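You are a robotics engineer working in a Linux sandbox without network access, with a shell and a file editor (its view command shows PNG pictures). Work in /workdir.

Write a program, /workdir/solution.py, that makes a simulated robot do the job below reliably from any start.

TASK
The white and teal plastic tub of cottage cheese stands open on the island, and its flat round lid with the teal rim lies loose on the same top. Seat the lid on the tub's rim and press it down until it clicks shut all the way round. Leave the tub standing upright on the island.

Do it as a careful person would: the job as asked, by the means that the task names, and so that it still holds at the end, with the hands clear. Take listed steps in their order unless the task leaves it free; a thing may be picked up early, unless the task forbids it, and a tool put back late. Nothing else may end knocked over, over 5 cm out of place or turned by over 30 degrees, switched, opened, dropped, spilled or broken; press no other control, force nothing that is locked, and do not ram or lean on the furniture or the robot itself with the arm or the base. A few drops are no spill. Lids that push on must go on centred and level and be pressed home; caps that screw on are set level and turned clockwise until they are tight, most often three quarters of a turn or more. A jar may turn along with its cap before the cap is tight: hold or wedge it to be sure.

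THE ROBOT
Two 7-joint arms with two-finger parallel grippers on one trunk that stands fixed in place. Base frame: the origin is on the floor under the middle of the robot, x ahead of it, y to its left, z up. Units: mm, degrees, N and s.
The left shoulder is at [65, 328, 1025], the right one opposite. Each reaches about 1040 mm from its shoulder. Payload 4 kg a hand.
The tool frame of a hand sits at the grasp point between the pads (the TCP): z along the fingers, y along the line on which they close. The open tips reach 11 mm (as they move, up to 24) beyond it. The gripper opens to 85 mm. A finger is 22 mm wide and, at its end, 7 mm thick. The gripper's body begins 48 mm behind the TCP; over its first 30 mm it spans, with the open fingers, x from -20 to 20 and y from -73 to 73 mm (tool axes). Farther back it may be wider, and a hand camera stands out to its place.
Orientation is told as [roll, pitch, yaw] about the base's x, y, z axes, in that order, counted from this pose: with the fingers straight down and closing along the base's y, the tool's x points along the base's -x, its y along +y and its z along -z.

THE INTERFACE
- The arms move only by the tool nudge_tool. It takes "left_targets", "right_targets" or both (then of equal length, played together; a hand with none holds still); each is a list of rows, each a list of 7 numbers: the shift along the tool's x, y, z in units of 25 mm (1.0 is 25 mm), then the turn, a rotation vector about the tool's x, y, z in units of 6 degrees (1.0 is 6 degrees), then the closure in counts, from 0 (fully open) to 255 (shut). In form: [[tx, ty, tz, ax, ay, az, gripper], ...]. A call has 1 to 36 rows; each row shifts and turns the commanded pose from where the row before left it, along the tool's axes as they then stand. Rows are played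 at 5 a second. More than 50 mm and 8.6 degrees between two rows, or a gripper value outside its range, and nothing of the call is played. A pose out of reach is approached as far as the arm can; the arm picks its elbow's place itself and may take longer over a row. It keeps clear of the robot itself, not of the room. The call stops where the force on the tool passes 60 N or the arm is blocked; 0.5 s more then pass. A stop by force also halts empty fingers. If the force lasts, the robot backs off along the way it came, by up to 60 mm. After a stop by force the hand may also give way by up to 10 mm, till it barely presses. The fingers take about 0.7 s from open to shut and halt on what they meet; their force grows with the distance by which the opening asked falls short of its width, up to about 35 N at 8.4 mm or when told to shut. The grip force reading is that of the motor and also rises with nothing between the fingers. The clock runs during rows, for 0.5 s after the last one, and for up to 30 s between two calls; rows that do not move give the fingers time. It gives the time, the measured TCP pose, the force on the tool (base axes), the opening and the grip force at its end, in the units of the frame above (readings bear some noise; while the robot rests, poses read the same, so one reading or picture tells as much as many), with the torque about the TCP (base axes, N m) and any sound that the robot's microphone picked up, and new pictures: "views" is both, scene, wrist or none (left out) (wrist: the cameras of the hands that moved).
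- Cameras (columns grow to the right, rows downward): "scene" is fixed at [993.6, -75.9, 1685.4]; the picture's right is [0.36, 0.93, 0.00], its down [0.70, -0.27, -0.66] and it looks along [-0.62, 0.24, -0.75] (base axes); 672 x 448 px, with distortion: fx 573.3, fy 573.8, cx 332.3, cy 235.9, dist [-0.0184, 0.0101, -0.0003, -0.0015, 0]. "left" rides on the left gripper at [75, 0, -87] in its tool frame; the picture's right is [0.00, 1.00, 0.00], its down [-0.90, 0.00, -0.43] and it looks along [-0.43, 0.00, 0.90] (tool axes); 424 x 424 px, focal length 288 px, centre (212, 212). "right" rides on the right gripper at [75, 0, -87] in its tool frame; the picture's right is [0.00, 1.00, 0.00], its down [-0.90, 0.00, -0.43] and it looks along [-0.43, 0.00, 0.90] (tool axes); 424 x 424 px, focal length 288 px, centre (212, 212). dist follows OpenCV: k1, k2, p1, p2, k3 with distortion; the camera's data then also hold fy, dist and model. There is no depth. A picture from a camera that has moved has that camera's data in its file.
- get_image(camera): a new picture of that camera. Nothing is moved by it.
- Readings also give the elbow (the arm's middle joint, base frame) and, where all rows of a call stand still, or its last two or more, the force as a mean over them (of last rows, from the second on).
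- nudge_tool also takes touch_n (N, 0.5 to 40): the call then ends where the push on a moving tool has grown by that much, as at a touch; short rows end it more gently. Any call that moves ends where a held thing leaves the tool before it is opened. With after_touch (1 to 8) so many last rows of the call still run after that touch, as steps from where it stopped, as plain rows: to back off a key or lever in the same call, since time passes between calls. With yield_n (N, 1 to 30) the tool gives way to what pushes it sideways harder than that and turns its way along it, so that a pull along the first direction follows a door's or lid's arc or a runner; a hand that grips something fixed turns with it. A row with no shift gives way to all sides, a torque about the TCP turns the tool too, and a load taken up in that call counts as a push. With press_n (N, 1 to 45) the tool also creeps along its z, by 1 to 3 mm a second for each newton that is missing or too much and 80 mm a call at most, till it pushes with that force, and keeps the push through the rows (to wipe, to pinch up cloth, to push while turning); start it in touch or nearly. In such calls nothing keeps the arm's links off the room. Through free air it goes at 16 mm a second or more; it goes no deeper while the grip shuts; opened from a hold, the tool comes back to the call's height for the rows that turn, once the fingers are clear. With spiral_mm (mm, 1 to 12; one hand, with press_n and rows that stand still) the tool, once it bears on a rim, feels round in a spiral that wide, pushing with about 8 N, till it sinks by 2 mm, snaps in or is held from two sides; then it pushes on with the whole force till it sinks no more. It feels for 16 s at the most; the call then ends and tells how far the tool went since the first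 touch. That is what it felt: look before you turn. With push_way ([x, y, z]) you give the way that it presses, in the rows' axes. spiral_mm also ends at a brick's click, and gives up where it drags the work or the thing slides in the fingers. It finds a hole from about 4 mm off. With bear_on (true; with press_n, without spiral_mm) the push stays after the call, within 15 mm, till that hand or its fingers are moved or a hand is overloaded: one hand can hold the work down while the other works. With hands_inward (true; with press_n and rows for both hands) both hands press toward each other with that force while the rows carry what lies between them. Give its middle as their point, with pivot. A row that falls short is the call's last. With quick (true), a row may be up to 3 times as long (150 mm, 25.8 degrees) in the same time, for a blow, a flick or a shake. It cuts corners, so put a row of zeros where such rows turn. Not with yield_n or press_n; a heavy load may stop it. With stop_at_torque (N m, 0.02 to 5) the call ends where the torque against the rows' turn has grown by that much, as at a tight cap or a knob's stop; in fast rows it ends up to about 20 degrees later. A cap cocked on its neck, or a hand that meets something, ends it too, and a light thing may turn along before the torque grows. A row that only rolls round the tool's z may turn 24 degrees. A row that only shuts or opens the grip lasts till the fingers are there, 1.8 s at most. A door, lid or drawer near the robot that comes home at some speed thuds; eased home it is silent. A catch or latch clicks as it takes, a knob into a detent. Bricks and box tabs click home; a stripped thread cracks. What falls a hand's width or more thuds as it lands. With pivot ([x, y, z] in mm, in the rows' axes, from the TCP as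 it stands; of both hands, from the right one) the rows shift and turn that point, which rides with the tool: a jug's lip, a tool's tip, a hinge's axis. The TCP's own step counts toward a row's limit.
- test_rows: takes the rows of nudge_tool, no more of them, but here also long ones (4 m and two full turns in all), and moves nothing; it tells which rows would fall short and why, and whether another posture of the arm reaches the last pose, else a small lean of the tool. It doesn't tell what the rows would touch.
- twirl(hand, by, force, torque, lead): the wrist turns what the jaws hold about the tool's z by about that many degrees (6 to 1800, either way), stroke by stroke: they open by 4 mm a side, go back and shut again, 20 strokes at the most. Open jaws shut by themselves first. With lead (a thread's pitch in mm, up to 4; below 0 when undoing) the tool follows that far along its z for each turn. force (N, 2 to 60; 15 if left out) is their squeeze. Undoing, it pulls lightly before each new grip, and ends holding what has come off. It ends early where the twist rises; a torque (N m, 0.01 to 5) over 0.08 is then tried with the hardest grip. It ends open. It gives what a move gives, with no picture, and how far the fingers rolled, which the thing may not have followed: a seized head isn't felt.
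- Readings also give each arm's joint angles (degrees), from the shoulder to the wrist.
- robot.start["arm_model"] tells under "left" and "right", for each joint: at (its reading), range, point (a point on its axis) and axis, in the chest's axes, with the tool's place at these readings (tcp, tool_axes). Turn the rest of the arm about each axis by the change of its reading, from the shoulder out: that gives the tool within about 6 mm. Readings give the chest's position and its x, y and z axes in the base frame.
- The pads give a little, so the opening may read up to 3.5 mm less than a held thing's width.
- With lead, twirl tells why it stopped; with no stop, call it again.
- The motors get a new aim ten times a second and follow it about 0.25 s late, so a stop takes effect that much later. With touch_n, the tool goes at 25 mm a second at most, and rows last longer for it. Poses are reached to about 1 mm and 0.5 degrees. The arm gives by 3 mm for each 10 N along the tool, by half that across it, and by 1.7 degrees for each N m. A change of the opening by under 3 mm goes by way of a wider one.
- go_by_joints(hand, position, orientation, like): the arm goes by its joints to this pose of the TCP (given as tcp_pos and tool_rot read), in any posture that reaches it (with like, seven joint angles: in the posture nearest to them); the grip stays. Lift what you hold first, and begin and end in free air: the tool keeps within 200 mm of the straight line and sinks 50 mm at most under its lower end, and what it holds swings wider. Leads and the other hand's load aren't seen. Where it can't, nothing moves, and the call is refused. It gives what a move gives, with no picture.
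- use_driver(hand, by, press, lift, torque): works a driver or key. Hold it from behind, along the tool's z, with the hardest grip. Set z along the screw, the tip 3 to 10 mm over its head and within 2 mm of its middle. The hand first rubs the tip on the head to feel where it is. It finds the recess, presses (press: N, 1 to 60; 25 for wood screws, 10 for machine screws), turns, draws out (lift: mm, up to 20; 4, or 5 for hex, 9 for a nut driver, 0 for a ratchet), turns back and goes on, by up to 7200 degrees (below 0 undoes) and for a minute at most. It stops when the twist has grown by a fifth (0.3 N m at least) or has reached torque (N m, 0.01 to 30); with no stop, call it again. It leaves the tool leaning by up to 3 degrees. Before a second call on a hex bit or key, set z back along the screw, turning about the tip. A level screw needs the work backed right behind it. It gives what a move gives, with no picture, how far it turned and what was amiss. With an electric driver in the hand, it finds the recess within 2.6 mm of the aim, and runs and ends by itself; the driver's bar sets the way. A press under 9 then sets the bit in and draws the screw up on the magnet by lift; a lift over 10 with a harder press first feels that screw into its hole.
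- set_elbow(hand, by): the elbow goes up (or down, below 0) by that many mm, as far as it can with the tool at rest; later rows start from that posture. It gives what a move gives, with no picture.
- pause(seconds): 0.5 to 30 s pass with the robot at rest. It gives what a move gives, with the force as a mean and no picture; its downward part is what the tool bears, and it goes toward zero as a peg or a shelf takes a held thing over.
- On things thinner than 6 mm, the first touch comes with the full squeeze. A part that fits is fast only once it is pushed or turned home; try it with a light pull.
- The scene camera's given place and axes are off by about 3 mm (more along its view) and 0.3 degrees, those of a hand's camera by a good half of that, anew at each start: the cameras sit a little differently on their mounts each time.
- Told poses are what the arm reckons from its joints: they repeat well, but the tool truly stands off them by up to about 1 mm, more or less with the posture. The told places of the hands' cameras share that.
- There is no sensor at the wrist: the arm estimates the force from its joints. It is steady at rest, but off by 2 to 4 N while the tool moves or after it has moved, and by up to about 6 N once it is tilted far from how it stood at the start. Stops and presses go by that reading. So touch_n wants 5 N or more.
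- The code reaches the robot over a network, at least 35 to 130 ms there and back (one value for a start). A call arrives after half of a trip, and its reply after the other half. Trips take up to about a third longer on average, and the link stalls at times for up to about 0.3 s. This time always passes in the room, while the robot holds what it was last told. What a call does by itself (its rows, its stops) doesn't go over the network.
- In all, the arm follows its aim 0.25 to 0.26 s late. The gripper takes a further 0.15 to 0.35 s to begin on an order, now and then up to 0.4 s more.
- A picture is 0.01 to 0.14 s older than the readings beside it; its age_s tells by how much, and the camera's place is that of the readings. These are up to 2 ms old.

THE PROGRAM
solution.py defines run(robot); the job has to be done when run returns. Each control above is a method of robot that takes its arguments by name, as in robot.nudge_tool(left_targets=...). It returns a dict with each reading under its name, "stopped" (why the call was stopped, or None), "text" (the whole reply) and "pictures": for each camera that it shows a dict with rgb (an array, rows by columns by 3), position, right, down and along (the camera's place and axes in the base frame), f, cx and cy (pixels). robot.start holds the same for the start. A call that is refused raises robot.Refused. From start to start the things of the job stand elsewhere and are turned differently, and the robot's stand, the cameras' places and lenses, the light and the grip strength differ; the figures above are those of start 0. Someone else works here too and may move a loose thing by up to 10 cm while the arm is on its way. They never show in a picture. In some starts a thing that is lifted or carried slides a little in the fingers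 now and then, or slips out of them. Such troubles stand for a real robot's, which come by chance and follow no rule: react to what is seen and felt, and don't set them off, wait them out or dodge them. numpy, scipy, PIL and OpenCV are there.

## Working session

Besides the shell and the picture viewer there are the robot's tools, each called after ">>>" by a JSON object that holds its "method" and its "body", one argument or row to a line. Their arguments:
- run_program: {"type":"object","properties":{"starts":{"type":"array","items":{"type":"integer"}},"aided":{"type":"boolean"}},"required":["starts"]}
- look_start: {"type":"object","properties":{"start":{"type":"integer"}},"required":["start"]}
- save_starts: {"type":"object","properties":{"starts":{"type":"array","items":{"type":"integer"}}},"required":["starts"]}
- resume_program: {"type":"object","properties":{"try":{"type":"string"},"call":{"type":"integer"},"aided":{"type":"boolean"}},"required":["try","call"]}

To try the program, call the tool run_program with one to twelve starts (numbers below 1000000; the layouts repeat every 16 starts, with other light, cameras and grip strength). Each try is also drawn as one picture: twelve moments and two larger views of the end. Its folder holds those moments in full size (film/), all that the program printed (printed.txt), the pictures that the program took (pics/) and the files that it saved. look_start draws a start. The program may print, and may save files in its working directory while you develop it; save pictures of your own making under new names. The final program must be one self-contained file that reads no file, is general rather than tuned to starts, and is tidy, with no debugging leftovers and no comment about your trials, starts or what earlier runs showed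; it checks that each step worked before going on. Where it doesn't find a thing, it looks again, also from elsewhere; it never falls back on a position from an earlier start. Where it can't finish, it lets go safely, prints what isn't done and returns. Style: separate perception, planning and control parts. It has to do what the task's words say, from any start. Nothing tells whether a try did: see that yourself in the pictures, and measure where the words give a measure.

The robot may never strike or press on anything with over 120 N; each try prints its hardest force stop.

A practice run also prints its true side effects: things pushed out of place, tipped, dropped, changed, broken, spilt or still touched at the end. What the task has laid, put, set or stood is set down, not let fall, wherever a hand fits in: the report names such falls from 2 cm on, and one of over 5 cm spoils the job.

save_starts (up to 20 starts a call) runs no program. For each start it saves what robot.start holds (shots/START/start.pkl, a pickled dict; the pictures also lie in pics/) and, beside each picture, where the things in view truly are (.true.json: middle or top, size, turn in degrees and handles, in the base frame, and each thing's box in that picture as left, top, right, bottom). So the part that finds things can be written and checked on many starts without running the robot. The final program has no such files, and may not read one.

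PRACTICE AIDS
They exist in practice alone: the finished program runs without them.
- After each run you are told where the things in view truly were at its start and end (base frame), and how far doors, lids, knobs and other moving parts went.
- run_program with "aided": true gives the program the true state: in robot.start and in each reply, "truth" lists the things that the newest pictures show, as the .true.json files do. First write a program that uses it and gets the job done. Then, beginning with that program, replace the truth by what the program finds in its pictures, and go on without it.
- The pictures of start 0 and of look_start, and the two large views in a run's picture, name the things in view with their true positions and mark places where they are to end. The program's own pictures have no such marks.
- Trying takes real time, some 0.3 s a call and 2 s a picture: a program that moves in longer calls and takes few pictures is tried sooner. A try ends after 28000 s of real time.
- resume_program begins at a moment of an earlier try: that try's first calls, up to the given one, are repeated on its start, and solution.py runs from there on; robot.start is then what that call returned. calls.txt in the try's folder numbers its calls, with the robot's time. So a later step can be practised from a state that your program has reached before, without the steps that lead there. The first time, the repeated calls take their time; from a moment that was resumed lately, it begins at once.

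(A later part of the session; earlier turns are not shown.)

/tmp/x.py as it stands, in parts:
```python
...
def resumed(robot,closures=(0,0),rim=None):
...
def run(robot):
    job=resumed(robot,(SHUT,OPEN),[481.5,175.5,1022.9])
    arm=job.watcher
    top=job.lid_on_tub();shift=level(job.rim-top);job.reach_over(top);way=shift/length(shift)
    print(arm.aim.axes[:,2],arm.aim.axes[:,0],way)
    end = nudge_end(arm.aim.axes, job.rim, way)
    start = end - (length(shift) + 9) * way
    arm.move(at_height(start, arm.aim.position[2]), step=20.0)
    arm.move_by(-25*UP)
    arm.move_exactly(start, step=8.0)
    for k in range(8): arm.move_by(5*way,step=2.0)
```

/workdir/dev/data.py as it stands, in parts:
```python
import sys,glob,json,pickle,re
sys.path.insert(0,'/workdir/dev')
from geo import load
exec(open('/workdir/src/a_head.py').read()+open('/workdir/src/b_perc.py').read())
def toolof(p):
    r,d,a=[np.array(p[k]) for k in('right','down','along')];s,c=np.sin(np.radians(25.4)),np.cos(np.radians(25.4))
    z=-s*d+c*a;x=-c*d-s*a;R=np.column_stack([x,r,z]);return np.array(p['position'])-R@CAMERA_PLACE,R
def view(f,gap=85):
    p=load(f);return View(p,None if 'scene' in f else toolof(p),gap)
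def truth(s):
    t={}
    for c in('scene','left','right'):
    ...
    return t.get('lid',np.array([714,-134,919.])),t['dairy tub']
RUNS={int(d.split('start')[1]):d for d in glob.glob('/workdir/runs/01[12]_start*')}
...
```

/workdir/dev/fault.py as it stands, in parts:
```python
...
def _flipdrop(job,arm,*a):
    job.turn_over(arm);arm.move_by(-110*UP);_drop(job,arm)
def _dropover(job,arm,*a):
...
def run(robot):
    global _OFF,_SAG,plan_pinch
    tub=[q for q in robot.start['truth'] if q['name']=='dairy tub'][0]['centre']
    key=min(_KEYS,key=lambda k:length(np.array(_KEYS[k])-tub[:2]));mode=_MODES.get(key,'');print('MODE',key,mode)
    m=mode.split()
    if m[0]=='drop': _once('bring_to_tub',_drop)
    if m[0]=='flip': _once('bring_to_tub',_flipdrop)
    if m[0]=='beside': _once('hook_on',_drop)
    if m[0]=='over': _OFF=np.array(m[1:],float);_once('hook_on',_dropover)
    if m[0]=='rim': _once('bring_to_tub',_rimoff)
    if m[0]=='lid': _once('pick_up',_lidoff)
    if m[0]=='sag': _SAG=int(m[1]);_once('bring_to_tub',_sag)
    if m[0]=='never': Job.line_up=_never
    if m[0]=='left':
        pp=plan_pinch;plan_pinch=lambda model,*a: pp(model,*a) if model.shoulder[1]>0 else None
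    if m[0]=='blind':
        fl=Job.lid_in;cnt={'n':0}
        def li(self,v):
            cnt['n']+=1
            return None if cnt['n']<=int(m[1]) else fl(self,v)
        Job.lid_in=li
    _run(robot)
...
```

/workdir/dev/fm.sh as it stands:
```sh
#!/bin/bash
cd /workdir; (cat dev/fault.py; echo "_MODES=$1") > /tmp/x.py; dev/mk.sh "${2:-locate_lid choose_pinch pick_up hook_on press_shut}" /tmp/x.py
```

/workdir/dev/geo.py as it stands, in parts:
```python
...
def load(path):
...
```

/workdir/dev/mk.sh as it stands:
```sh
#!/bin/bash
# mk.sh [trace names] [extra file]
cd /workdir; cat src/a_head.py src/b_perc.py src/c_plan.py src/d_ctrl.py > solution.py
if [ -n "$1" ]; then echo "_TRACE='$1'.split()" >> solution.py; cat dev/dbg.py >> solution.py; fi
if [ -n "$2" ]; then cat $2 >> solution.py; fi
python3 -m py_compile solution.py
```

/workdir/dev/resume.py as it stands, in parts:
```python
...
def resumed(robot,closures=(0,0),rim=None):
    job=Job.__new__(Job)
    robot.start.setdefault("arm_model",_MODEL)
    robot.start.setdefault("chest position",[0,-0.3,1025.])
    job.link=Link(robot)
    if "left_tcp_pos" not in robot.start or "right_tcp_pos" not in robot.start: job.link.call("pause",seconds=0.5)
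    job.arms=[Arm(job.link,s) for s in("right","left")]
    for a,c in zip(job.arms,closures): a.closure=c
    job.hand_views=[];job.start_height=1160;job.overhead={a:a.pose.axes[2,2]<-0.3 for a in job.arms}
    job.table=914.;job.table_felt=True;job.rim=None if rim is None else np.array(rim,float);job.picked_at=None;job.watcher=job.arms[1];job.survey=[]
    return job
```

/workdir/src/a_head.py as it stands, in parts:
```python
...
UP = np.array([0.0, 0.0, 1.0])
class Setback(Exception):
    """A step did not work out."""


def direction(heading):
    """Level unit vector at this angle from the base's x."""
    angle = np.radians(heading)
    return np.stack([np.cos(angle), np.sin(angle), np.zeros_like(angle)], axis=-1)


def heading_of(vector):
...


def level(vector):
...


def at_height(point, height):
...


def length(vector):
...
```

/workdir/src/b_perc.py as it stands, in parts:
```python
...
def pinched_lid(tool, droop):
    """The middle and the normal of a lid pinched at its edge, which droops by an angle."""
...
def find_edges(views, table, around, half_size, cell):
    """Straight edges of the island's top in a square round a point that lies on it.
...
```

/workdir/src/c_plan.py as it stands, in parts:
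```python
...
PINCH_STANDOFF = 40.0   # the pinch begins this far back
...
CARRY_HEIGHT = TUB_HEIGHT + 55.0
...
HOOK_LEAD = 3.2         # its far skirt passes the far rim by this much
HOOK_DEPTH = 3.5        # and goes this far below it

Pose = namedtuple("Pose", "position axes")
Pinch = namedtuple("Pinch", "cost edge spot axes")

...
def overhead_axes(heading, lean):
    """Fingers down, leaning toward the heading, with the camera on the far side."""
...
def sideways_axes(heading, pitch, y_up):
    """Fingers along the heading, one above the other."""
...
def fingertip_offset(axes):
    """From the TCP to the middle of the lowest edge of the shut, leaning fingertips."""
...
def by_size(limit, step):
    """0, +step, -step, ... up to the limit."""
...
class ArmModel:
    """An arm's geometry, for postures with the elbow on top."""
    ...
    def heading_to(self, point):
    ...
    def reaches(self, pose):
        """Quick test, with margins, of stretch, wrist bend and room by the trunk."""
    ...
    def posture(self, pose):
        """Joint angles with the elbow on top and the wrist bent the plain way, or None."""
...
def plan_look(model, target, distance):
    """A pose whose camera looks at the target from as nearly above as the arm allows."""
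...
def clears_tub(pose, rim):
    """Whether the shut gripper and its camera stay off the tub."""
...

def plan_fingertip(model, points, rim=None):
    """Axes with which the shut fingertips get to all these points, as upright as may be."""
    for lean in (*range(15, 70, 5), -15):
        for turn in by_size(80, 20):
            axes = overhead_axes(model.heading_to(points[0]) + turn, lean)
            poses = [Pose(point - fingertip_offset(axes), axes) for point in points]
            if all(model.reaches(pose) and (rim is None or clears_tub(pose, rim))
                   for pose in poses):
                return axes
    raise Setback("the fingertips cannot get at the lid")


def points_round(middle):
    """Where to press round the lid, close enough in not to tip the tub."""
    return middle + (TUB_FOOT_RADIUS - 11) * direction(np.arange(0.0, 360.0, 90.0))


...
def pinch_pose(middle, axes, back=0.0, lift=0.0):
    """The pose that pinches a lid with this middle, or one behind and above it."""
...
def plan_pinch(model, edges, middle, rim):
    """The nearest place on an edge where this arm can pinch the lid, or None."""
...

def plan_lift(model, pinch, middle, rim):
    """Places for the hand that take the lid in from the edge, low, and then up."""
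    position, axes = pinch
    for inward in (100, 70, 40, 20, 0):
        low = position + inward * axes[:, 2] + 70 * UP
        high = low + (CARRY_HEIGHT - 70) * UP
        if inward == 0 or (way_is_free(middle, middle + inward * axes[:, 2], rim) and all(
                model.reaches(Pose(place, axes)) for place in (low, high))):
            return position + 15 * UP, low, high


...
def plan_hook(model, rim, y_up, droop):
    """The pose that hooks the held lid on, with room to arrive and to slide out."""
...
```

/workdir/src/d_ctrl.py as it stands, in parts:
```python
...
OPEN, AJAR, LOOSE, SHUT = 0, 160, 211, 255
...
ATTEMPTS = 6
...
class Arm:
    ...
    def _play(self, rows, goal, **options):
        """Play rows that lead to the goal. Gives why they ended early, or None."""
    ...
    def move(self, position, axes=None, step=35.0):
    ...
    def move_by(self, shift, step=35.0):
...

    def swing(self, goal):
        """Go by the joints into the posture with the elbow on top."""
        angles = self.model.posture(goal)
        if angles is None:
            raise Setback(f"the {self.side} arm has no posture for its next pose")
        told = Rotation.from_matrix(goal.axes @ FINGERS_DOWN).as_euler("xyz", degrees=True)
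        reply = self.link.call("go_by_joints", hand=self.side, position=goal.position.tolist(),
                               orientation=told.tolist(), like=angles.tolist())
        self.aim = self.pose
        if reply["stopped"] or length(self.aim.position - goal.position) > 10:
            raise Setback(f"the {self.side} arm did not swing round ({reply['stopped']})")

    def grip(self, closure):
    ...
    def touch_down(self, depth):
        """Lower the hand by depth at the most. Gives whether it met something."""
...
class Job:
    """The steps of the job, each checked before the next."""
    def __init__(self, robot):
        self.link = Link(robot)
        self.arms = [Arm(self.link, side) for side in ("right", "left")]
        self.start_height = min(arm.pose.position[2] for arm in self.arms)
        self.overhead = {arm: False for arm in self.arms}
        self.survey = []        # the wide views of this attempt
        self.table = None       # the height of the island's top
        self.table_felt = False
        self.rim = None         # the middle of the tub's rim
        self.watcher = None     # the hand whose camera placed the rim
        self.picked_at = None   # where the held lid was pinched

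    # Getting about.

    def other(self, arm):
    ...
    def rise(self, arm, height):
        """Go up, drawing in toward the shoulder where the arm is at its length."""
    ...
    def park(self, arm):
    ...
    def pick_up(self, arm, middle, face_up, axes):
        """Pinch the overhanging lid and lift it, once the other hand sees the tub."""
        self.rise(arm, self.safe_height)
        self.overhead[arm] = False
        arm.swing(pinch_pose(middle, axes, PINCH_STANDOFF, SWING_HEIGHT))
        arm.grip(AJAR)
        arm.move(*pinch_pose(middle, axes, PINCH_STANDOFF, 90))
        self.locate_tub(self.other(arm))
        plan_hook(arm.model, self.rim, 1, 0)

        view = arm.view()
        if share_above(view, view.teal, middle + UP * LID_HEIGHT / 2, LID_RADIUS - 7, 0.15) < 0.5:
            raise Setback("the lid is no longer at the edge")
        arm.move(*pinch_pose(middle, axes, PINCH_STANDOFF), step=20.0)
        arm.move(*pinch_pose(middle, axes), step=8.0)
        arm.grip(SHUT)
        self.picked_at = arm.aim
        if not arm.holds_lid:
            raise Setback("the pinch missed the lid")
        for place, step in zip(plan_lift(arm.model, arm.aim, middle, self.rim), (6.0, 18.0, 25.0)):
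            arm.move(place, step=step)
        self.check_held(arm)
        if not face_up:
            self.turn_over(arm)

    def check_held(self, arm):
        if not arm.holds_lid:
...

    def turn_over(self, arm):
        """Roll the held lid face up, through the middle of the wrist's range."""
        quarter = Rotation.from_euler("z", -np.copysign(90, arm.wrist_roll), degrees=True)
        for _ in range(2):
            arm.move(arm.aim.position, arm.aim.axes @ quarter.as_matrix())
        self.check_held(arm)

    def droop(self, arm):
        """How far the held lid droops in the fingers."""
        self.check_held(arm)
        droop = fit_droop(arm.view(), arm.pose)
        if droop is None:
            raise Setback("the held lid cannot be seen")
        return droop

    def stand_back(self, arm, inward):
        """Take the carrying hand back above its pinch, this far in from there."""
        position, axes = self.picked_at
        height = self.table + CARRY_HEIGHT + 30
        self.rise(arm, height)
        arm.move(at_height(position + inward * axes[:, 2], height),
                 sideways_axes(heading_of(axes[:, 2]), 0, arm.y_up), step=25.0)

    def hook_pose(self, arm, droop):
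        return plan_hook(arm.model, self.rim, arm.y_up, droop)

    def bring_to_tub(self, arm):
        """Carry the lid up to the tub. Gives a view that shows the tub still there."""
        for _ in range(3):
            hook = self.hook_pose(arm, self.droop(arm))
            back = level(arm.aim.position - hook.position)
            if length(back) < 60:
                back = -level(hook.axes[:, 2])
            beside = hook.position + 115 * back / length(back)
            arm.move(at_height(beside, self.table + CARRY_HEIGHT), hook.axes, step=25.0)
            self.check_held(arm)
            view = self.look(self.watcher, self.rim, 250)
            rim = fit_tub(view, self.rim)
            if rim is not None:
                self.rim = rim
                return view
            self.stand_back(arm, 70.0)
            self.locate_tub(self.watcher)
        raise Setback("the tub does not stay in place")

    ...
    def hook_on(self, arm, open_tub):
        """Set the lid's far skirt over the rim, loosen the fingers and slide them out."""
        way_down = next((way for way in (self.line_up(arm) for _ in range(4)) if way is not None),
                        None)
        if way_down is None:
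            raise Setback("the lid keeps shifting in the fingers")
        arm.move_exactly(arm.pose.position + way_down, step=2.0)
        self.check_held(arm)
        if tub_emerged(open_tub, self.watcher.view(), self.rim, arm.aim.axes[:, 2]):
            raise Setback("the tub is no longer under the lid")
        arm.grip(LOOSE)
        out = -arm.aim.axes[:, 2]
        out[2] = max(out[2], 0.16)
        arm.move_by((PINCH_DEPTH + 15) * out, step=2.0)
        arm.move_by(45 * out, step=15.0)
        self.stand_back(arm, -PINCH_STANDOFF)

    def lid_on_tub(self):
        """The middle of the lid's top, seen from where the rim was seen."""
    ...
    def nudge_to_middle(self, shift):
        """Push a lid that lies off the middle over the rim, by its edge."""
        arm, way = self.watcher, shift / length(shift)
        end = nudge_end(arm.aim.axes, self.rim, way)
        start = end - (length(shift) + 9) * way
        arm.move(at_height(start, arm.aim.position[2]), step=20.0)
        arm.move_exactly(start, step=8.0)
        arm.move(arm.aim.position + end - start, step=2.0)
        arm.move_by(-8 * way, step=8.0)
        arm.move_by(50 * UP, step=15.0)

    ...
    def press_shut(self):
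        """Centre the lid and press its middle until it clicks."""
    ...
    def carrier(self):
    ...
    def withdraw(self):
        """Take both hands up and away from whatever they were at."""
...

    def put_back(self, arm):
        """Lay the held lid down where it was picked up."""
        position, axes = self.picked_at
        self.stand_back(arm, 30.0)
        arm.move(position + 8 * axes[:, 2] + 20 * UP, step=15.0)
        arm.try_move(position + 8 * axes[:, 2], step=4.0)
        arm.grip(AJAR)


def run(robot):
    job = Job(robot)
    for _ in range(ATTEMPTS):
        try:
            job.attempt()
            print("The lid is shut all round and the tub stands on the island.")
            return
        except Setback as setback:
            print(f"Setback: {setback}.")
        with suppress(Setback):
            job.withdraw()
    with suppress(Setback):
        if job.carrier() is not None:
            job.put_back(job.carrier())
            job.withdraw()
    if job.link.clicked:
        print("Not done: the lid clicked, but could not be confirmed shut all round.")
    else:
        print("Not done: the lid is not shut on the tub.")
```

```bash
cd /workdir && python3 - <<'E'
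p='src/a_head.py';s=open(p).read()
s=s.replace('''    """A step did not work out."""
''','''    """A step did not work out."""


class BadHold(Setback):
    """The lid sits too badly in the fingers to be put on."""
''')
open(p,'w').write(s)

p='src/c_plan.py';s=open(p).read()
a=s.index("def plan_fingertip");b=s.index("def points_round")
s=s[:a]+'''def plan_fingertip(model, points, rim=None, push=np.zeros(3)):
    """Axes with which the shut fingertips get to all these points, as upright as may be.

    They keep off a tub with this rim, and do not overhang what they push this way.
    """
    for lean in (*range(15, 70, 5), -15):
        for turn in by_size(80, 20):
            axes = overhead_axes(model.heading_to(points[0]) + turn, lean)
            poses = [Pose(point - fingertip_offset(axes), axes) for point in points]
            if axes[:, 2] @ push > -0.05 and all(
                    model.reaches(pose) and (rim is None or clears_tub(pose, rim))
                    for pose in poses):
                return axes
    raise Setback("the fingertips cannot get at the lid")


'''+s[b:]
s+='''

def plan_approach(model, start, hook, height):
    """A pose beside the tub, on the way from start if the arm can go that way."""
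    ahead = heading_of(hook.axes[:, 2])
    coming = (heading_of(hook.position - start) - ahead + 180) % 360 - 180
    for turn in sorted(range(-120, 121, 10), key=lambda turn: abs(turn - coming)):
        beside = at_height(hook.position - 115 * direction(ahead + turn), height)
        if model.reaches(Pose(beside, hook.axes)):
            return Pose(beside, hook.axes)
    raise Setback("the carrying hand cannot get up to the tub")
'''
open(p,'w').write(s)
E
cat > dev/t10.py <<'E'
from data import *
exec(open('/workdir/src/c_plan.py').read())
import collections
rng=np.random.default_rng(int(sys.argv[1]) if len(sys.argv)>1 else 0);C=collections.Counter()
def loose(m,pose):
    wrist=pose.position-m.hand*pose.axes[:,2];s=length(wrist-m.shoulder)
    return 262<s<m.upper_arm+m.forearm-5 and (wrist-m.shoulder)[0]>30
def path(m,a,b):
    rv=Rotation.from_matrix(b.axes@a.axes.T).as_rotvec()
    return all(loose(m,Pose(a.position+k*(b.position-a.position),Rotation.from_rotvec(k*rv).as_matrix()@a.axes)) for k in np.linspace(0,1,9))
for s in sorted(RUNS):
    lid0,tub0=truth(s);fs=sorted(glob.glob(RUNS[s]+'/pics/*.png'));R=[f for f in fs if 'right' in f];L=[f for f in fs if 'left' in f]
    st=pickle.load(open(f'/workdir/shots/{s}/start.pkl','rb'))
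    E=find_edges([view(R[0]),view(L[0]),view(R[1]),view(R[2])],914,lid0,450,4.0)
    M={h:ArmModel(st['arm_model'][h],np.array(st['chest position'])) for h in('right','left')}
    for k in range(24):
        d=rng.uniform(50,100)*direction(rng.uniform(0,360));lid=lid0+d*(k%2);rim=at_height(tub0+d*(1-k%2),1023.3)
        if any(lid@e.inward-e.offset<45 or rim@e.inward-e.offset<45 for e in E) or length(level(lid-rim))<100: continue
        why='ok';h=None
        try:
            P=[(plan_pinch(m,E,lid,rim),h) for h,m in M.items()];P=[p for p in P if p[0]]
            if not P: raise Setback('no pinch')
            p,h=min(P,key=lambda p:p[0].cost);m=M[h];o=M['left' if h=='right' else 'right']
            n=int(length(p.spot-lid)/130)+1
            for i in range(n):
                a=lid+(p.spot-lid)*i/n+[0,0,5]+10*p.edge.inward;plan_look(m,a,260)
                plan_fingertip(m,[a,a+(p.spot-lid)/n,a+40*UP],rim)
            pin=pinch_pose(p.spot,p.axes);lift=plan_lift(m,pin,p.spot,rim);hi=Pose(lift[-1],p.axes)
            if length(level(lift[-1]-pin.position))<30: C['short lift']+=1
            look=plan_look(o,rim,250)
            for droop in(0,25):
                hook=plan_hook(m,rim,p.axes[2,1],droop);b=plan_approach(m,hi.position,hook,914+CARRY_HEIGHT)
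                if not path(m,hi,b): raise Setback(f'path1 {droop}')
                if not path(m,b,hook): raise Setback('path2')
                if m.posture(hook) is None: raise Setback(f'posture {droop}')
            top=rim+4.5*UP
            plan_fingertip(o,[top+UP*50,*points_round(top)])
            for w in direction(np.arange(0,360,60.)): 
                plan_fingertip(o,[top+UP*50,top-80*w-15*UP,top-50*w-15*UP],push=w)
        except Setback as e: why=str(e);print(s,h,why,lid[:2],rim[:2])
        C[h,why]+=1
print(C)
E
cd dev && time python3 t10.py
```

```text
0 right the fingertips cannot get at the lid [643. -64.] [698.9 328.2]
0 right the fingertips cannot get at the lid [694.8 -58.6] [709. 247.]
0 right the fingertips cannot get at the lid [643. -64.] [786.4 199.8]
0 right the fingertips cannot get at the lid [643. -64.] [779.8 216.4]
0 right the fingertips cannot get at the lid [733.8 -62.4] [709. 247.]
0 right the fingertips cannot get at the lid [643. -64.] [799.8 266.5]
0 right the fingertips cannot get at the lid [681.9  13.2] [709. 247.]
0 right the fingertips cannot get at the lid [585.5 -33.7] [709. 247.]
0 right the fingertips cannot get at the lid [643. -64.] [745.5 283.2]
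0 right the fingertips cannot get at the lid [643. -64.] [648.9 300.9]
0 right the fingertips cannot get at the lid [742.1 -76. ] [709. 247.]
0 right the fingertips cannot get at the lid [643. -64.] [659.7 178.7]
0 right the fingertips cannot get at the lid [578.3  -9.7] [709. 247.]
0 right the fingertips cannot get at the lid [643. -64.] [698.9 191.2]
0 right the fingertips cannot get at the lid [614.8   6.9] [709. 247.]
0 right the fingertips cannot get at the lid [643. -64.] [766.1 199.5]
0 right the fingertips cannot get at the lid [582.4  11.4] [709. 247.]
0 right the fingertips cannot get at the lid [643. -64.] [674.7 317.7]
0 right the fingertips cannot get at the lid [601.2   3.9] [709. 247.]
0 right the fingertips cannot get at the lid [643. -64.] [762.7 202.7]
4 right the fingertips cannot get at the lid [ 679. -169.] [838.6 263.4]
4 right the fingertips cannot get at the lid [ 679. -169.] [781.1 173.2]
4 right the fingertips cannot get at the lid [ 679. -169.] [799.2 284. ]
4 right the fingertips cannot get at the lid [707.3 -90.3] [774. 223.]
4 right the fingertips cannot get at the lid [ 679. -169.] [710.8 175.7]
4 right the fingertips cannot get at the lid [ 767.2 -126. ] [774. 223.]
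4 right the fingertips cannot get at the lid [ 679. -169.] [771.2 148.1]
4 right the fingertips cannot get at the lid [ 634.1 -130.9] [774. 223.]
4 right the fingertips cannot get at the lid [ 679. -169.] [766.  170.5]
4 right the fingertips cannot get at the lid [ 636.  -135.7] [774. 223.]
4 right the fingertips cannot get at the lid [ 679. -169.] [681.7 239.2]
4 right the fingertips cannot get at the lid [ 679. -169.] [840.7 291.7]
4 right the fingertips cannot get at the lid [ 727.5 -146. ] [774. 223.]
4 right the fingertips cannot get at the lid [ 679. -169.] [711.8 153.3]
4 right the fingertips cannot get at the lid [ 717.7 -104.9] [774. 223.]
4 right the fingertips cannot get at the lid [ 679. -169.] [739.3 299.2]
4 right the fingertips cannot get at the lid [ 679. -169.] [792.6 150. ]
4 right the fingertips cannot get at the lid [ 679. -169.] [795.4 167.1]
4 right the fingertips cannot get at the lid [ 753.3 -174.3] [774. 223.]
5 right the fingertips cannot get at the lid [ 714. -134.] [694.6 117.4]
5 right the fingertips cannot get at the lid [ 784.9 -176.7] [637. 131.]
5 right the fingertips cannot get at the lid [ 714. -134.] [664.1  85.2]
5 right the fingertips cannot get at the lid [682.4 -72.5] [637. 131.]
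5 right the fingertips cannot get at the lid [648.3 -99.3] [637. 131.]
5 right the fingertips cannot get at the lid [ 714. -134.] [717.3 179.7]
5 right the fingertips cannot get at the lid [727.9 -45.2] [637. 131.]
5 right the fingertips cannot get at the lid [772.6 -83.9] [637. 131.]
5 right the fingertips cannot get at the lid [ 714. -134.] [707.3 131.1]
5 right the fingertips cannot get at the lid [ 766.1 -204. ] [637. 131.]
5 right the fingertips cannot get at the lid [ 804.5 -144.4] [637. 131.]
5 right the fingertips cannot get at the lid [ 811.7 -150.1] [637. 131.]
7 right the fingertips cannot get at the lid [ 714. -134.] [653.2 230.7]
7 right the fingertips cannot get at the lid [ 714. -134.] [725.3 212.8]
7 right the fingertips cannot get at the lid [ 714. -134.] [809.1 298. ]
7 right the fingertips cannot get at the lid [ 714. -134.] [806.6 258.5]
7 right the fingertips cannot get at the lid [769.6 -55.5] [737. 262.]
7 right the fingertips cannot get at the lid [ 714. -134.] [710.6 187. ]
7 right the fingertips cannot get at the lid [692.2 -81.5] [737. 262.]
7 right the fingertips cannot get at the lid [ 714. -134.] [806.8 212.1]
7 right the fingertips cannot get at the lid [718.7 -67.1] [737. 262.]
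7 right the fingertips cannot get at the lid [ 714. -134.] [658.6 215.6]
7 right the fingertips cannot get at the lid [711.1 -60.2] [737. 262.]
7 right the fingertips cannot get at the lid [ 714. -134.] [790.3 268. ]
7 right the fingertips cannot get at the lid [742.6 -60.3] [737. 262.]
7 right the fingertips cannot get at the lid [ 714. -134.] [814.1 323.7]
7 right the fingertips cannot get at the lid [656.7 -89.4] [737. 262.]
7 right the fingertips cannot get at the lid [ 714. -134.] [736.5 200.4]
7 right the fingertips cannot get at the lid [ 714. -134.] [704.4 305.2]
7 right the fingertips cannot get at the lid [ 645.9 -100.2] [737. 262.]
7 right the fingertips cannot get at the lid [ 714. -134.] [754.9 310.8]
7 right the fingertips cannot get at the lid [764.8 -51.1] [737. 262.]
8 right path1 0 [410.  50.] [ 741.5 -150.3]
8 right the fingertips cannot get at the lid [410.  50.] [ 662.5 -149.7]
8 right the fingertips cannot get at the lid [414.4 -41.7] [701. -67.]
8 right path1 25 [410.  50.] [ 773.2 -111. ]
8 right the fingertips cannot get at the lid [449.3 132.2] [701. -67.]
8 right the fingertips cannot get at the lid [410.  50.] [775.8 -21.7]
8 right the fingertips cannot get at the lid [410.  50.] [756.6 -89.9]
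8 right the fingertips cannot get at the lid [464.7  51.7] [701. -67.]
8 right the fingertips cannot get at the lid [410.  50.] [767.  -70.8]
8 right the fingertips cannot get at the lid [440.7  -5.3] [701. -67.]
8 right the fingertips cannot get at the lid [410.  50.] [650.8 -97.3]
8 right the fingertips cannot get at the lid [389.5 -45.8] [701. -67.]
8 right the fingertips cannot get at the lid [410.  50.] [ 612.6 -111.7]
8 right the fingertips cannot get at the lid [461.6 -34.7] [701. -67.]
8 right path1 25 [410.  50.] [ 769.  -124.3]
8 right the fingertips cannot get at the lid [410.  50.] [712.2   8.6]
8 right the fingertips cannot get at the lid [452.8 127.9] [701. -67.]
8 right the fingertips cannot get at the lid [410.  50.] [624.1 -84.6]
8 right the fingertips cannot get at the lid [415.5 -33.4] [701. -67.]
8 right the fingertips cannot get at the lid [410.  50.] [ 661.7 -106.2]
9 right the fingertips cannot get at the lid [679. -99.] [761.3  50.2]
9 right the fingertips cannot get at the lid [679. -99.] [806.5  58.9]
9 right the fingertips cannot get at the lid [679. -99.] [819.5 -85.3]
9 right the fingertips cannot get at the lid [679. -99.] [813.   31.3]
9 right the fingertips cannot get at the lid [ 726.7 -170.1] [778. -21.]
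9 right the fingertips cannot get at the lid [679. -99.] [721.   40.6]
9 right the fingertips cannot get at the lid [679. -99.] [704.3  41.8]
9 right the fingertips cannot get at the lid [ 720.7 -139.7] [778. -21.]
9 right the fingertips cannot get at the lid [679. -99.] [868.4   7.3]
9 right the fingertips cannot get at the lid [679. -99.] [808.1 -90. ]
9 right the fingertips cannot get at the lid [679. -99.] [805.7  51.4]
9 right the fingertips cannot get at the lid [ 686.8 -151.8] [778. -21.]
9 right the fingertips cannot get at the lid [679. -99.] [704.9  33.3]
9 right the fingertips cannot get at the lid [668.  -35.2] [778. -21.]
11 right the fingertips cannot get at the lid [ 643. -134.] [644.7 172.9]
11 right the fingertips cannot get at the lid [ 643. -134.] [656.4  57.9]
11 right the fingertips cannot get at the lid [ 643. -134.] [657.5  54.3]
11 right the fingertips cannot get at the lid [ 643. -134.] [642.7 129.9]
11 right the fingertips cannot get at the lid [ 643. -134.] [682.4 116.8]
13 right the fingertips cannot get at the lid [ 643. -134.] [715.5  36.7]
13 right the fingertips cannot get at the lid [697.2 -75.9] [691. 120.]
13 right the fingertips cannot get at the lid [ 643. -134.] [667.  168.6]
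13 right the fingertips cannot get at the lid [ 643. -134.] [656.  197.9]
13 right the fingertips cannot get at the lid [633.7 -40. ] [691. 120.]
13 right the fingertips cannot get at the lid [ 643. -134.] [681.9  70.5]
13 right the fingertips cannot get at the lid [ 643. -134.] [711.6 165.9]
13 right the fingertips cannot get at the lid [591.7 -84.8] [691. 120.]
13 right the fingertips cannot get at the lid [ 643. -134.] [640.8 144.8]
13 right the fingertips cannot get at the lid [584.7 -77.5] [691. 120.]
13 right the fingertips cannot get at the lid [ 643. -134.] [701.2 204.8]
14 right the fingertips cannot get at the lid [643. -64.] [849. 335.]
14 right the fingertips cannot get at the lid [591.    2.5] [804. 260.]
14 right the fingertips cannot get at the lid [643. -64.] [804.9 164.2]
14 right the fingertips cannot get at the lid [701.9 -88.2] [804. 260.]
14 right the fingertips cannot get at the lid [643. -64.] [824.4 307. ]
14 right the fingertips cannot get at the lid [643. -64.] [729.6 276.9]
14 right the fingertips cannot get at the lid [643. -64.] [804.9 315.8]
14 right the fingertips cannot get at the lid [643. -64.] [728.7 204.1]
14 right the fingertips cannot get at the lid [677.3  18.6] [804. 260.]
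14 right the fingertips cannot get at the lid [643. -64.] [757. 306.]
14 right the fingertips cannot get at the lid [643. -64.] [846.3 340.7]
14 right the fingertips cannot get at the lid [ 714.  -123.4] [804. 260.]
14 right the fingertips cannot get at the lid [643. -64.] [857.7 263.2]
14 right the fingertips cannot get at the lid [590.5 -26.3] [804. 260.]
14 right the fingertips cannot get at the lid [643. -64.] [892.8 302.7]
14 right the fingertips cannot get at the lid [643. -64.] [766.4 302.1]
14 right the fingertips cannot get at the lid [645.8   5. ] [804. 260.]
14 right the fingertips cannot get at the lid [643. -64.] [747.3 291.2]
Counter({('right', 'the fingertips cannot get at the lid'): 136, ('right', 'ok'): 131, ('right', 'path1 25'): 2, ('right', 'path1 0'): 1})
real	0m12.291s
user	0m11.820s
sys	0m0.183s
```

```bash
cd /workdir && python3 - <<'E'
p='src/c_plan.py';s=open(p).read()
a=s.index("def plan_fingertip");b=s.index("def points_round")
s=s[:a]+'''def plan_fingertip(model, points, rim=None):
    """Axes with which the shut fingertips get to all these points, as upright as may be."""
    for lean in (*range(15, 70, 5), -15):
        for turn in by_size(80, 20):
            axes = overhead_axes(model.heading_to(points[0]) + turn, lean)
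            poses = [Pose(point - fingertip_offset(axes), axes) for point in points]
            if all(model.reaches(pose) and (rim is None or clears_tub(pose, rim))
                   for pose in poses):
                return axes
    raise Setback("the fingertips cannot get at the lid")


'''+s[b:]
open(p,'w').write(s)
p='src/d_ctrl.py';s=open(p).read()
s=s.replace('''        """Push a lid that lies off the middle over the rim, by its edge."""''','''        """Push a lid that lies off the middle by its edge, which rises as it comes in."""''')
s=s.replace("start = end - (length(shift) + 9) * way","start = end - (length(shift) + 9) * (way + 0.35 * UP)")
open(p,'w').write(s)
E
sed -i 's/,push=w)/)/' dev/t10.py; (cd dev; python3 t10.py | tail -12)
cat > dev/x14.py <<'E'
def run(robot):
    job=resumed(robot,(SHUT,OPEN),[481.5,175.5,1022.9])
    job.press_shut();job.lid_on_tub()
E
(cat dev/resume.py dev/x14.py) > /tmp/x.py; dev/mk.sh "lid_on_tub nudge_to_middle" /tmp/x.py
```

```text
8 right path1 0 [410.  50.] [ 741.5 -150.3]
8 right path1 25 [410.  50.] [ 773.2 -111. ]
8 right path1 25 [410.  50.] [ 769.  -124.3]
Counter({('right', 'ok'): 267, ('right', 'path1 25'): 2, ('right', 'path1 0'): 1})
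```

>>> {"method": "resume_program", "body": {
  "try": "runs/042_start2",
  "call": 65,
  "aided": true
}}

```text
start 2: the program ran to its end; ended at 146 s after 23 calls; force stops 0; side effects: none; picture: runs/044_start2/film.png
truly, at the start (base frame, mm): dairy tub middle [479.0, 175.0, 969.0], turned 15.0 degrees; lid middle [643.0, -63.0, 919.0], turned -45.0 degrees
truly, at the end (base frame, mm): dairy tub middle [480.0, 173.0, 969.0], turned 12.0 degrees; lid middle [480.0, 173.0, 1022.0], turned -29.0 degrees
113 lid_on_tub [25.  13.3  4.9] tub[480, 174, 969]t0 lid[506, 191, 1024]t11
127 nudge_to_middle None tub[480, 174, 969]t0 lid[480, 173, 1023]t0
132 lid_on_tub [-0.9 -3.6  4.9] tub[480, 174, 969]t0 lid[480, 173, 1023]t0
   heard snap 140.5 {'press_n': 24.0}
146 lid_on_tub [-0.7 -3.3  4.9] tub[480, 173, 969]t0 lid[480, 173, 1022]t0
```

```bash
cd /workdir && python3 - <<'E'
p='src/a_head.py';s=open(p).read()
s=s.replace('''

class BadHold(Setback):
    """The lid sits too badly in the fingers to be put on."""
''','')
open(p,'w').write(s)

p='src/c_plan.py';s=open(p).read()
s=s.replace('''def plan_lift(model, pinch, middle, rim):
    """Places for the hand that take the lid in from the edge, low, and then up."""
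    position, axes = pinch
''','''def plan_lift(model, pinch, rim):
    """Places for the hand that take the lid in from the edge, low, and then up."""
    position, axes = pinch
    middle = pinched_lid(pinch, 0)[0]
''')
s+='''

def plan_carry(model, start, goal):
    """The poses of a straight way, or of one that arches where the arm has no room."""
    turn = Rotation.from_matrix(goal.axes @ start.axes.T).as_rotvec()
    axes = Rotation.from_rotvec(turn / 2).as_matrix() @ start.axes
    for lift in range(0, 200, 20):
        halfway = Pose((start.position + goal.position) / 2 + lift * UP, axes)
        if model.reaches(halfway):
            return [halfway, goal] if lift else [goal]
    return [goal]
'''
s=s.replace('''HOOK_DEPTH = 3.5        # and goes this far below it
''','''HOOK_DEPTH = 3.5        # and goes this far below it
LARGEST_DROOP = 36.0    # a lid that hangs lower in the fingers is pinched anew
LAYING_PITCH = 22.0     # keeps the gripper's body off the island as the lid is laid down
''')
open(p,'w').write(s)

p='src/d_ctrl.py';s=open(p).read()
s=s.replace('''    def swing(self, goal):''','''    def carry(self, goal):
        for pose in plan_carry(self.model, self.aim, goal):
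            self.move(*pose, step=25.0)

    def roll_over(self):
        """Half a turn about the fingers, briskly, through the middle of the wrist's range."""
        row = [0.0] * 5 + [float(-np.copysign(180 / 8 / 6, self.wrist_roll)), self.closure]
        trouble = self._play([row] * 8, Pose(self.aim.position, self.aim.axes * [-1, -1, 1]))
        if trouble:
            raise Setback(f"the {self.side} hand did not roll over ({trouble})")

    def swing(self, goal):''')
s=s.replace("plan_lift(arm.model, arm.aim, middle, self.rim)","plan_lift(arm.model, arm.aim, self.rim)")
s=s.replace('''        self.check_held(arm)
        if not face_up:
            self.turn_over(arm)
''','''        if not face_up:
            arm.roll_over()
        self.check_held(arm)
''')
a=s.index("    def turn_over");b=s.index("    def droop")
s=s[:a]+s[b:]
s=s.replace('''        if droop is None:
            raise Setback("the held lid cannot be seen")
        return droop
''','''        if droop is None or droop > LARGEST_DROOP:
            raise Setback("the lid sits badly in the fingers")
        return droop
''')
a=s.index("    def stand_back");b=s.index("    def hook_pose")
s=s[:a]+'''    def stand_back(self, arm, place):
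        """Take the carrying hand back above a place, level and turned as at its pinch."""
        height = self.table + CARRY_HEIGHT + 30
        heading = heading_of(self.picked_at.axes[:, 2])
        self.rise(arm, height)
        arm.carry(Pose(at_height(place, height), sideways_axes(heading, 0, arm.y_up)))

'''+s[b:]
a=s.index("            back = level(arm.aim.position - hook.position)");b=s.index("            self.check_held(arm)\n            view = self.look(self.watcher")
s=s[:a]+"            arm.carry(plan_approach(arm.model, arm.aim.position, hook, self.table + CARRY_HEIGHT))\n"+s[b:]
s=s.replace("self.stand_back(arm, 70.0)","self.stand_back(arm, plan_lift(arm.model, self.picked_at, self.rim)[-1])")
s=s.replace("self.stand_back(arm, -PINCH_STANDOFF)","self.stand_back(arm, self.picked_at.position)")
a=s.index("    def put_back")
s=s[:a]+'''    def put_back(self, arm):
        """Lay the held lid down on the island, further in than it was picked up."""
        place = plan_lift(arm.model, self.picked_at, self.rim)[-1]
        self.park(self.other(arm))
        self.stand_back(arm, place)
        axes = sideways_axes(heading_of(arm.aim.axes[:, 2]), LAYING_PITCH, arm.y_up)
        arm.move(at_height(place, self.table + 80), axes, step=15.0)
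        arm.touch_down(45.0)
        arm.grip(LOOSE)
        arm.move_by(-45 * axes[:, 2], step=4.0)
        self.rise(arm, self.table + CARRY_HEIGHT + 30)

    def recover(self, last):
        """Withdraw. A lid that is still held gets one more try before it is laid down."""
        self.withdraw()
        if self.carrier() is not None and (last or self.hold_retried):
            self.put_back(self.carrier())
        self.hold_retried = self.carrier() is not None


def run(robot):
    job = Job(robot)
    for attempt in range(1, ATTEMPTS + 1):
        try:
            job.attempt()
            print("The lid is shut all round and the tub stands on the island.")
            return
        except Setback as setback:
            print(f"Setback: {setback}.")
        with suppress(Setback):
            job.recover(last=attempt == ATTEMPTS)
    if job.link.clicked:
        print("Not done: the lid clicked, but could not be confirmed shut all round.")
    else:
        print("Not done: the lid is not shut on the tub.")
'''
s=s.replace('''        self.picked_at = None   # where the held lid was pinched
''','''        self.picked_at = None   # where the held lid was pinched
        self.hold_retried = False
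''')
open(p,'w').write(s)

p='dev/fault.py';s=open(p).read()
s=s.replace("job.turn_over(arm);","arm.roll_over();")
s=s.replace("    if m[0]=='never': Job.line_up=_never\n","""    if m[0]=='never':
        lu=Job.line_up;c2={'n':0}
        def l2(self,arm):
            c2['n']+=1
            if c2['n']<=int(m[1]): raise Setback('injected')
            return lu(self,arm)
        Job.line_up=l2
""")
open(p,'w').write(s)
p='dev/resume.py';s=open(p).read()
s=s.replace("job.picked_at=None;","job.picked_at=None;job.hold_retried=False;")
open(p,'w').write(s)
p='dev/t10.py';s=open(p).read()
s=s.replace("plan_lift(m,pin,p.spot,rim)","plan_lift(m,pin,rim)").replace("if not path(m,hi,b): raise","w=[hi]+plan_carry(m,hi,b)\n                if len(w)>2: C['arch']+=1\n                if not all(path(m,*ab) for ab in zip(w,w[1:])): raise")
open(p,'w').write(s)
E
(cd dev; python3 t10.py | tail -12;python3 t10.py 1| tail -12)
dev/fm.sh "{0:'never 2',1:'flip',2:'never 2',3:'drop',4:'over -12 15',5:'over 22 8',6:'never 9',7:'drop',8:'drop',9:'never 2',10:'left',11:'over 15 -15'}" "pick_up nudge_to_middle put_back"
```

```text
8 right path1 25 [410.  50.] [ 773.2 -111. ]
8 right path1 25 [410.  50.] [ 769.  -124.3]
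Counter({('right', 'ok'): 268, 'arch': 3, ('right', 'path1 25'): 2})
Counter({('right', 'ok'): 272, 'arch': 3})
```

>>> {"method": "run_program", "body": {
  "starts": [0,1,2,3,4,5,6,7,8,9,10,11],
  "aided": true
}}

```text
start 0: the program ran to its end; ended at 280 s after 174 calls; force stops 0; side effects: none; picture: runs/045_start0/film.png
truly, at the start (base frame, mm): dairy tub middle [709.0, 247.0, 969.0], turned 84.0 degrees; lid middle [643.0, -64.0, 919.0], turned -45.0 degrees
truly, at the end (base frame, mm): dairy tub middle [709.0, 247.0, 969.0], turned 84.0 degrees; lid middle [709.0, 247.0, 1022.0], turned -52.0 degrees
truly, parts that move: island cupboard right door turns from 0 (shut) to 95 (open) degrees: 0 at the start, 0 to 0 on the way, 0 at the end
MODE 0 never 2
84 pick_up None tub[709, 247, 969]t0 lid[697, -68, 1082]t1
Setback: injected.
Setback: injected.
110 put_back None tub[709, 247, 969]t0 lid[688, -75, 919]t0
190 pick_up None tub[709, 247, 969]t0 lid[696, -69, 1082]t1
226 nudge_to_middle None tub[709, 247, 969]t0 lid[709, 247, 1023]t0
   heard snap 239.4 {'press_n': 24.0}
The lid is shut all round and the tub stands on the island.

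start 1: the program ran to its end; ended at 250 s after 158 calls; force stops 0; side effects: none; picture: runs/045_start1/film.png
truly, at the start (base frame, mm): dairy tub middle [498.0, 258.0, 969.0], turned -131.0 degrees; lid middle [679.0, -99.0, 919.0], turned -45.0 degrees
truly, at the end (base frame, mm): dairy tub middle [498.0, 257.0, 969.0], turned -131.0 degrees; lid middle [498.0, 257.0, 1022.0], turned -37.0 degrees
truly, parts that move: island cupboard right door turns from 0 (shut) to 95 (open) degrees: 0 at the start, 0 to 0 on the way, 0 at the end
MODE 1 flip
81 pick_up None tub[498, 258, 969]t0 lid[703, -75, 1082]t0
   INJECT drop tub[498, 258, 969]t0 lid[695, -87, 919]t180
Setback: the lid has slipped out of the fingers.
163 pick_up None tub[498, 258, 969]t0 lid[709, -75, 1083]t1
198 nudge_to_middle None tub[498, 258, 969]t0 lid[498, 257, 1023]t0
   heard snap 211.2 {'press_n': 24.0}
The lid is shut all round and the tub stands on the island.

start 2: the program ran to its end; ended at 274 s after 176 calls; force stops 0; side effects: none; picture: runs/045_start2/film.png
truly, at the start (base frame, mm): dairy tub middle [479.0, 175.0, 969.0], turned 15.0 degrees; lid middle [643.0, -63.0, 919.0], turned -45.0 degrees
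truly, at the end (base frame, mm): dairy tub middle [479.0, 175.0, 969.0], turned 15.0 degrees; lid middle [479.0, 175.0, 1022.0], turned -21.0 degrees
truly, parts that move: island cupboard right door turns from 0 (shut) to 95 (open) degrees: 0 at the start, 0 to 0 on the way, 0 at the end
MODE 2 never 2
83 pick_up None tub[479, 175, 969]t0 lid[698, -67, 1081]t2
Setback: injected.
Setback: injected.
108 put_back None tub[479, 175, 969]t0 lid[689, -77, 919]t0
186 pick_up None tub[479, 175, 969]t0 lid[697, -67, 1081]t2
222 nudge_to_middle None tub[478, 175, 969]t0 lid[478, 175, 1023]t0
   heard snap 234.8 {'press_n': 24.0}
The lid is shut all round and the tub stands on the island.

start 3: the program ran to its end; ended at 253 s after 157 calls; force stops 0; side effects: none; picture: runs/045_start3/film.png
truly, at the start (base frame, mm): dairy tub middle [545.0, 59.0, 969.0], turned -99.0 degrees; lid middle [679.0, -99.0, 919.0], turned -45.0 degrees
truly, at the end (base frame, mm): dairy tub middle [546.0, 59.0, 969.0], turned -99.0 degrees; lid middle [546.0, 59.0, 1022.0], turned 160.0 degrees
truly, parts that move: island cupboard right door turns from 0 (shut) to 95 (open) degrees: 0 at the start, 0 to 0 on the way, 0 at the end
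MODE 3 drop
85 pick_up None tub[545, 59, 969]t0 lid[701, -76, 1070]t16
   INJECT drop tub[545, 59, 969]t0 lid[662, -131, 919]t180
Setback: the lid has slipped out of the fingers.
164 pick_up None tub[545, 59, 969]t0 lid[707, -80, 1080]t3
199 nudge_to_middle None tub[545, 59, 969]t0 lid[545, 59, 1023]t0
   heard snap 212.1 {'press_n': 24.0}
The lid is shut all round and the tub stands on the island.

start 4: the program ran to its end; ended at 184 s after 114 calls; force stops 0; side effects: none; picture: runs/045_start4/film.png
truly, at the start (base frame, mm): dairy tub middle [774.0, 223.0, 969.0], turned -83.0 degrees; lid middle [679.0, -169.0, 919.0], turned -45.0 degrees
truly, at the end (base frame, mm): dairy tub middle [774.0, 223.0, 969.0], turned -82.0 degrees; lid middle [774.0, 223.0, 1022.0], turned -56.0 degrees; large paddle board middle [1008.0, 556.0, 922.0], turned -99.0 degrees
truly, parts that move: island cupboard right door turns from 0 (shut) to 95 (open) degrees: 0 at the start, 0 to 0 on the way, 0 at the end
MODE 4 over -12 15
84 pick_up None tub[774, 223, 969]t0 lid[702, -144, 1076]t9
   INJECT drop tub[774, 223, 969]t0 lid[742, 215, 1024]t11
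Setback: the lid has slipped out of the fingers.
130 nudge_to_middle None tub[774, 223, 969]t0 lid[775, 223, 1023]t0
   heard snap 143.3 {'press_n': 24.0}
The lid is shut all round and the tub stands on the island.

start 5: the program ran to its end; ended at 327 s after 183 calls; force stops 0; side effects: none; picture: runs/045_start5/film.png
truly, at the start (base frame, mm): dairy tub middle [637.0, 131.0, 969.0], turned -118.0 degrees; lid middle [714.0, -134.0, 919.0], turned -45.0 degrees
truly, at the end (base frame, mm): lid middle [640.0, 142.0, 1022.0], turned -44.0 degrees
truly, parts that move: island cupboard right door turns from 0 (shut) to 95 (open) degrees: 0 at the start, 0 to 0 on the way, 0 at the end
MODE 5 over 22 8
87 pick_up None tub[637, 131, 969]t0 lid[739, -109, 1082]t1
   INJECT drop tub[636, 131, 969]t0 lid[639, 144, 1026]t8
Setback: the lid has slipped out of the fingers.
190 nudge_to_middle None tub[636, 132, 969]t0 lid[638, 138, 1026]t7
   >> TUB MOVED [636.0, 132.0, 969.0] [638. 139. 970.] 204.6
207 nudge_to_middle None tub[638, 137, 969]t0 lid[639, 144, 1026]t7
   >> TUB MOVED [638.0, 137.0, 969.0] [640. 143. 969.] 257.0
260 nudge_to_middle None tub[640, 142, 969]t0 lid[640, 148, 1026]t6
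   heard snap 284.6 {'press_n': 24.0}
The lid is shut all round and the tub stands on the island.

start 6: the program ran to its end; ended at 324 s after 186 calls; force stops 0; side effects: none; picture: runs/045_start6/film.png
truly, at the start (base frame, mm): dairy tub middle [544.0, 95.0, 969.0], turned -35.0 degrees; lid middle [679.0, -170.0, 919.0], turned -45.0 degrees
truly, at the end (base frame, mm): dairy tub middle [544.0, 95.0, 969.0], turned -35.0 degrees; lid middle [695.0, -154.0, 919.0], turned -47.0 degrees
truly, parts that move: island cupboard right door turns from 0 (shut) to 95 (open) degrees: 0 at the start, 0 to 0 on the way, 0 at the end
MODE 6 never 9
68 pick_up None tub[544, 95, 969]t0 lid[707, -142, 1083]t1
Setback: injected.
Setback: injected.
94 put_back None tub[544, 95, 969]t0 lid[699, -149, 919]t0
182 pick_up None tub[544, 95, 969]t0 lid[705, -144, 1082]t1
Setback: injected.
Setback: injected.
209 put_back None tub[544, 95, 969]t0 lid[697, -152, 919]t0
297 pick_up None tub[544, 95, 969]t0 lid[703, -145, 1084]t1
Setback: injected.
Setback: injected.
324 put_back None tub[544, 95, 969]t0 lid[695, -154, 919]t0
Not done: the lid is not shut on the tub.

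start 7: the program ran to its end; ended at 241 s after 144 calls; force stops 0; side effects: none; picture: runs/045_start7/film.png
truly, at the start (base frame, mm): dairy tub middle [737.0, 262.0, 969.0], turned -162.0 degrees
truly, at the end (base frame, mm): dairy tub middle [737.0, 262.0, 969.0], turned -162.0 degrees; lid middle [737.0, 262.0, 1022.0], turned 132.0 degrees
truly, parts that move: island cupboard right door turns from 0 (shut) to 95 (open) degrees: 0 at the start, 0 to 0 on the way, 0 at the end
MODE 7 drop
67 pick_up None tub[737, 262, 969]t0 lid[743, -106, 1080]t2
   INJECT drop tub[737, 262, 969]t0 lid[729, -121, 919]t180
Setback: the lid has slipped out of the fingers.
146 pick_up None tub[737, 262, 969]t0 lid[741, -112, 1081]t2
185 nudge_to_middle None tub[737, 262, 969]t0 lid[736, 261, 1023]t0
   heard snap 198.3 {'press_n': 24.0}
The lid is shut all round and the tub stands on the island.

start 8: the program ran to its end; ended at 390 s after 221 calls; force stops 0; side effects: none; picture: runs/045_start8/film.png
truly, at the start (base frame, mm): dairy tub middle [701.0, -67.0, 969.0], turned 176.0 degrees; lid middle [410.0, 50.0, 919.0], turned -90.0 degrees
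truly, at the end (base frame, mm): dairy tub middle [701.0, -67.0, 969.0], turned 176.0 degrees; lid middle [701.0, -67.0, 1022.0], turned 99.0 degrees
MODE 8 drop
138 pick_up None tub[701, -67, 969]t0 lid[476, -139, 1083]t1
   heard thud 140.0 {}
   INJECT drop tub[701, -67, 969]t0 lid[465, -180, 919]t180
Setback: the lid has slipped out of the fingers.
   heard thud 221.0 {}
   stop 221.0 stopped in row 6 (right hand): the held thing left the tool; the commanded pose is now the measured one
!! 221.0 pick_up the right hand did not roll over (stopped in row 6 (right hand): the held thing left the tool; the commanded pose is now the measured one) tub[701, -67, 969]t0 lid[471, -142, 919]t180
Setback: the right hand did not roll over (stopped in row 6 (right hand): the held thing left the tool; the commanded pose is now the measured one).
303 pick_up None tub[701, -67, 969]t0 lid[495, -136, 1081]t4
338 nudge_to_middle None tub[701, -67, 969]t0 lid[701, -67, 1023]t0
   heard snap 350.6 {'press_n': 24.0}
The lid is shut all round and the tub stands on the island.

start 9: the program ran to its end; ended at 239 s after 151 calls; force stops 0; side effects: none; picture: runs/045_start9/film.png
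truly, at the start (base frame, mm): dairy tub middle [778.0, -21.0, 969.0], turned 123.0 degrees; lid middle [679.0, -99.0, 919.0], turned -45.0 degrees
truly, at the end (base frame, mm): dairy tub middle [778.0, -21.0, 969.0], turned 123.0 degrees; lid middle [778.0, -21.0, 1022.0], turned -70.0 degrees
truly, parts that move: island cupboard right door turns from 0 (shut) to 95 (open) degrees: 0 at the start, 0 to 0 on the way, 0 at the end
MODE 9 never 2
84 pick_up None tub[778, -21, 969]t0 lid[680, -97, 1082]t1
Setback: injected.
Setback: injected.
108 put_back None tub[778, -21, 969]t0 lid[672, -106, 919]t0
168 pick_up None tub[778, -21, 969]t0 lid[665, -112, 1082]t1
   heard snap 197.5 {'press_n': 24.0}
The lid is shut all round and the tub stands on the island.

start 10: the program ran to its end; ended at 286 s after 150 calls; force stops 1, the hardest at 66 N; side effects: yoghurt tub/cap on the floor; picture: runs/045_start10/film.png
truly, at the start (base frame, mm): dairy tub middle [452.0, 398.0, 969.0], turned -171.0 degrees; lid middle [679.0, -99.0, 919.0], turned -45.0 degrees
truly, at the end (base frame, mm): dairy tub middle [452.0, 398.0, 969.0], turned -171.0 degrees
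truly, parts that move: island cupboard right door turns from 0 (shut) to 95 (open) degrees: 0 at the start, 0 to 0 on the way, 0 at the end
MODE 10 left
86 pick_up None tub[452, 398, 969]t0 lid[698, -64, 1082]t2
   reach 90.6 left  row 2 (row 2: joint 4 at its end (1 is at the shoulder); short by 11.0 mm and 2.0 degrees)
Setback: the left hand did not get there (left hand out of reach, approached as far as the arm can: row 2 (row 2: joint 4 at its end (1 is at the shoulder); short by 11.0 mm and 2.0 degrees)).
   reach 91.5 left  row 1 (row 1: joint 4 at its end (1 is at the shoulder); short by 22.0 mm and 3.0 degrees)
Setback: the left hand did not get there (left hand out of reach, approached as far as the arm can: row 1 (row 1: joint 4 at its end (1 is at the shoulder); short by 22.0 mm and 3.0 degrees)).
   stop 93.1 stopped in row 5 (left hand): the force on the tool passed its limit at 66 N (the readings are from after the stop) (hand on the o
   heard thud 113.7 {}
115 put_back None tub[452, 398, 969]t0 lid[638, -197, 942]t30
Setback: the lid is nowhere to be seen.
Setback: the lid is nowhere to be seen.
Setback: the lid is nowhere to be seen.
Setback: the lid is nowhere to be seen.
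Not done: the lid is not shut on the tub.

start 11: the program ran to its end; ended at 396 s after 229 calls; force stops 0; side effects: none; picture: runs/045_start11/film.png
truly, at the start (base frame, mm): dairy tub middle [593.0, 104.0, 969.0], turned -79.0 degrees; lid middle [643.0, -134.0, 919.0], turned -45.0 degrees
truly, at the end (base frame, mm): dairy tub middle [586.0, 101.0, 969.0], turned -81.0 degrees; lid middle [586.0, 101.0, 1022.0], turned -127.0 degrees
truly, parts that move: island cupboard right door turns from 0 (shut) to 95 (open) degrees: 0 at the start, 0 to 0 on the way, 0 at the end
MODE 11 over 15 -15
87 pick_up None tub[593, 104, 969]t0 lid[681, -125, 1083]t1
   INJECT drop tub[593, 104, 969]t0 lid[613, 105, 1026]t9
Setback: the lid has slipped out of the fingers.
147 nudge_to_middle None tub[593, 104, 969]t0 lid[615, 105, 1026]t9
   >> TUB MOVED [593.0, 101.0, 972.0] [586. 101. 969.] 188.6
Setback: the lid does not lie on the tub.
306 pick_up None tub[586, 101, 969]t0 lid[703, -145, 1083]t2
341 nudge_to_middle None tub[586, 101, 969]t0 lid[586, 101, 1023]t0
   heard snap 354.7 {'press_n': 24.0}
The lid is shut all round and the tub stands on the island.
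```

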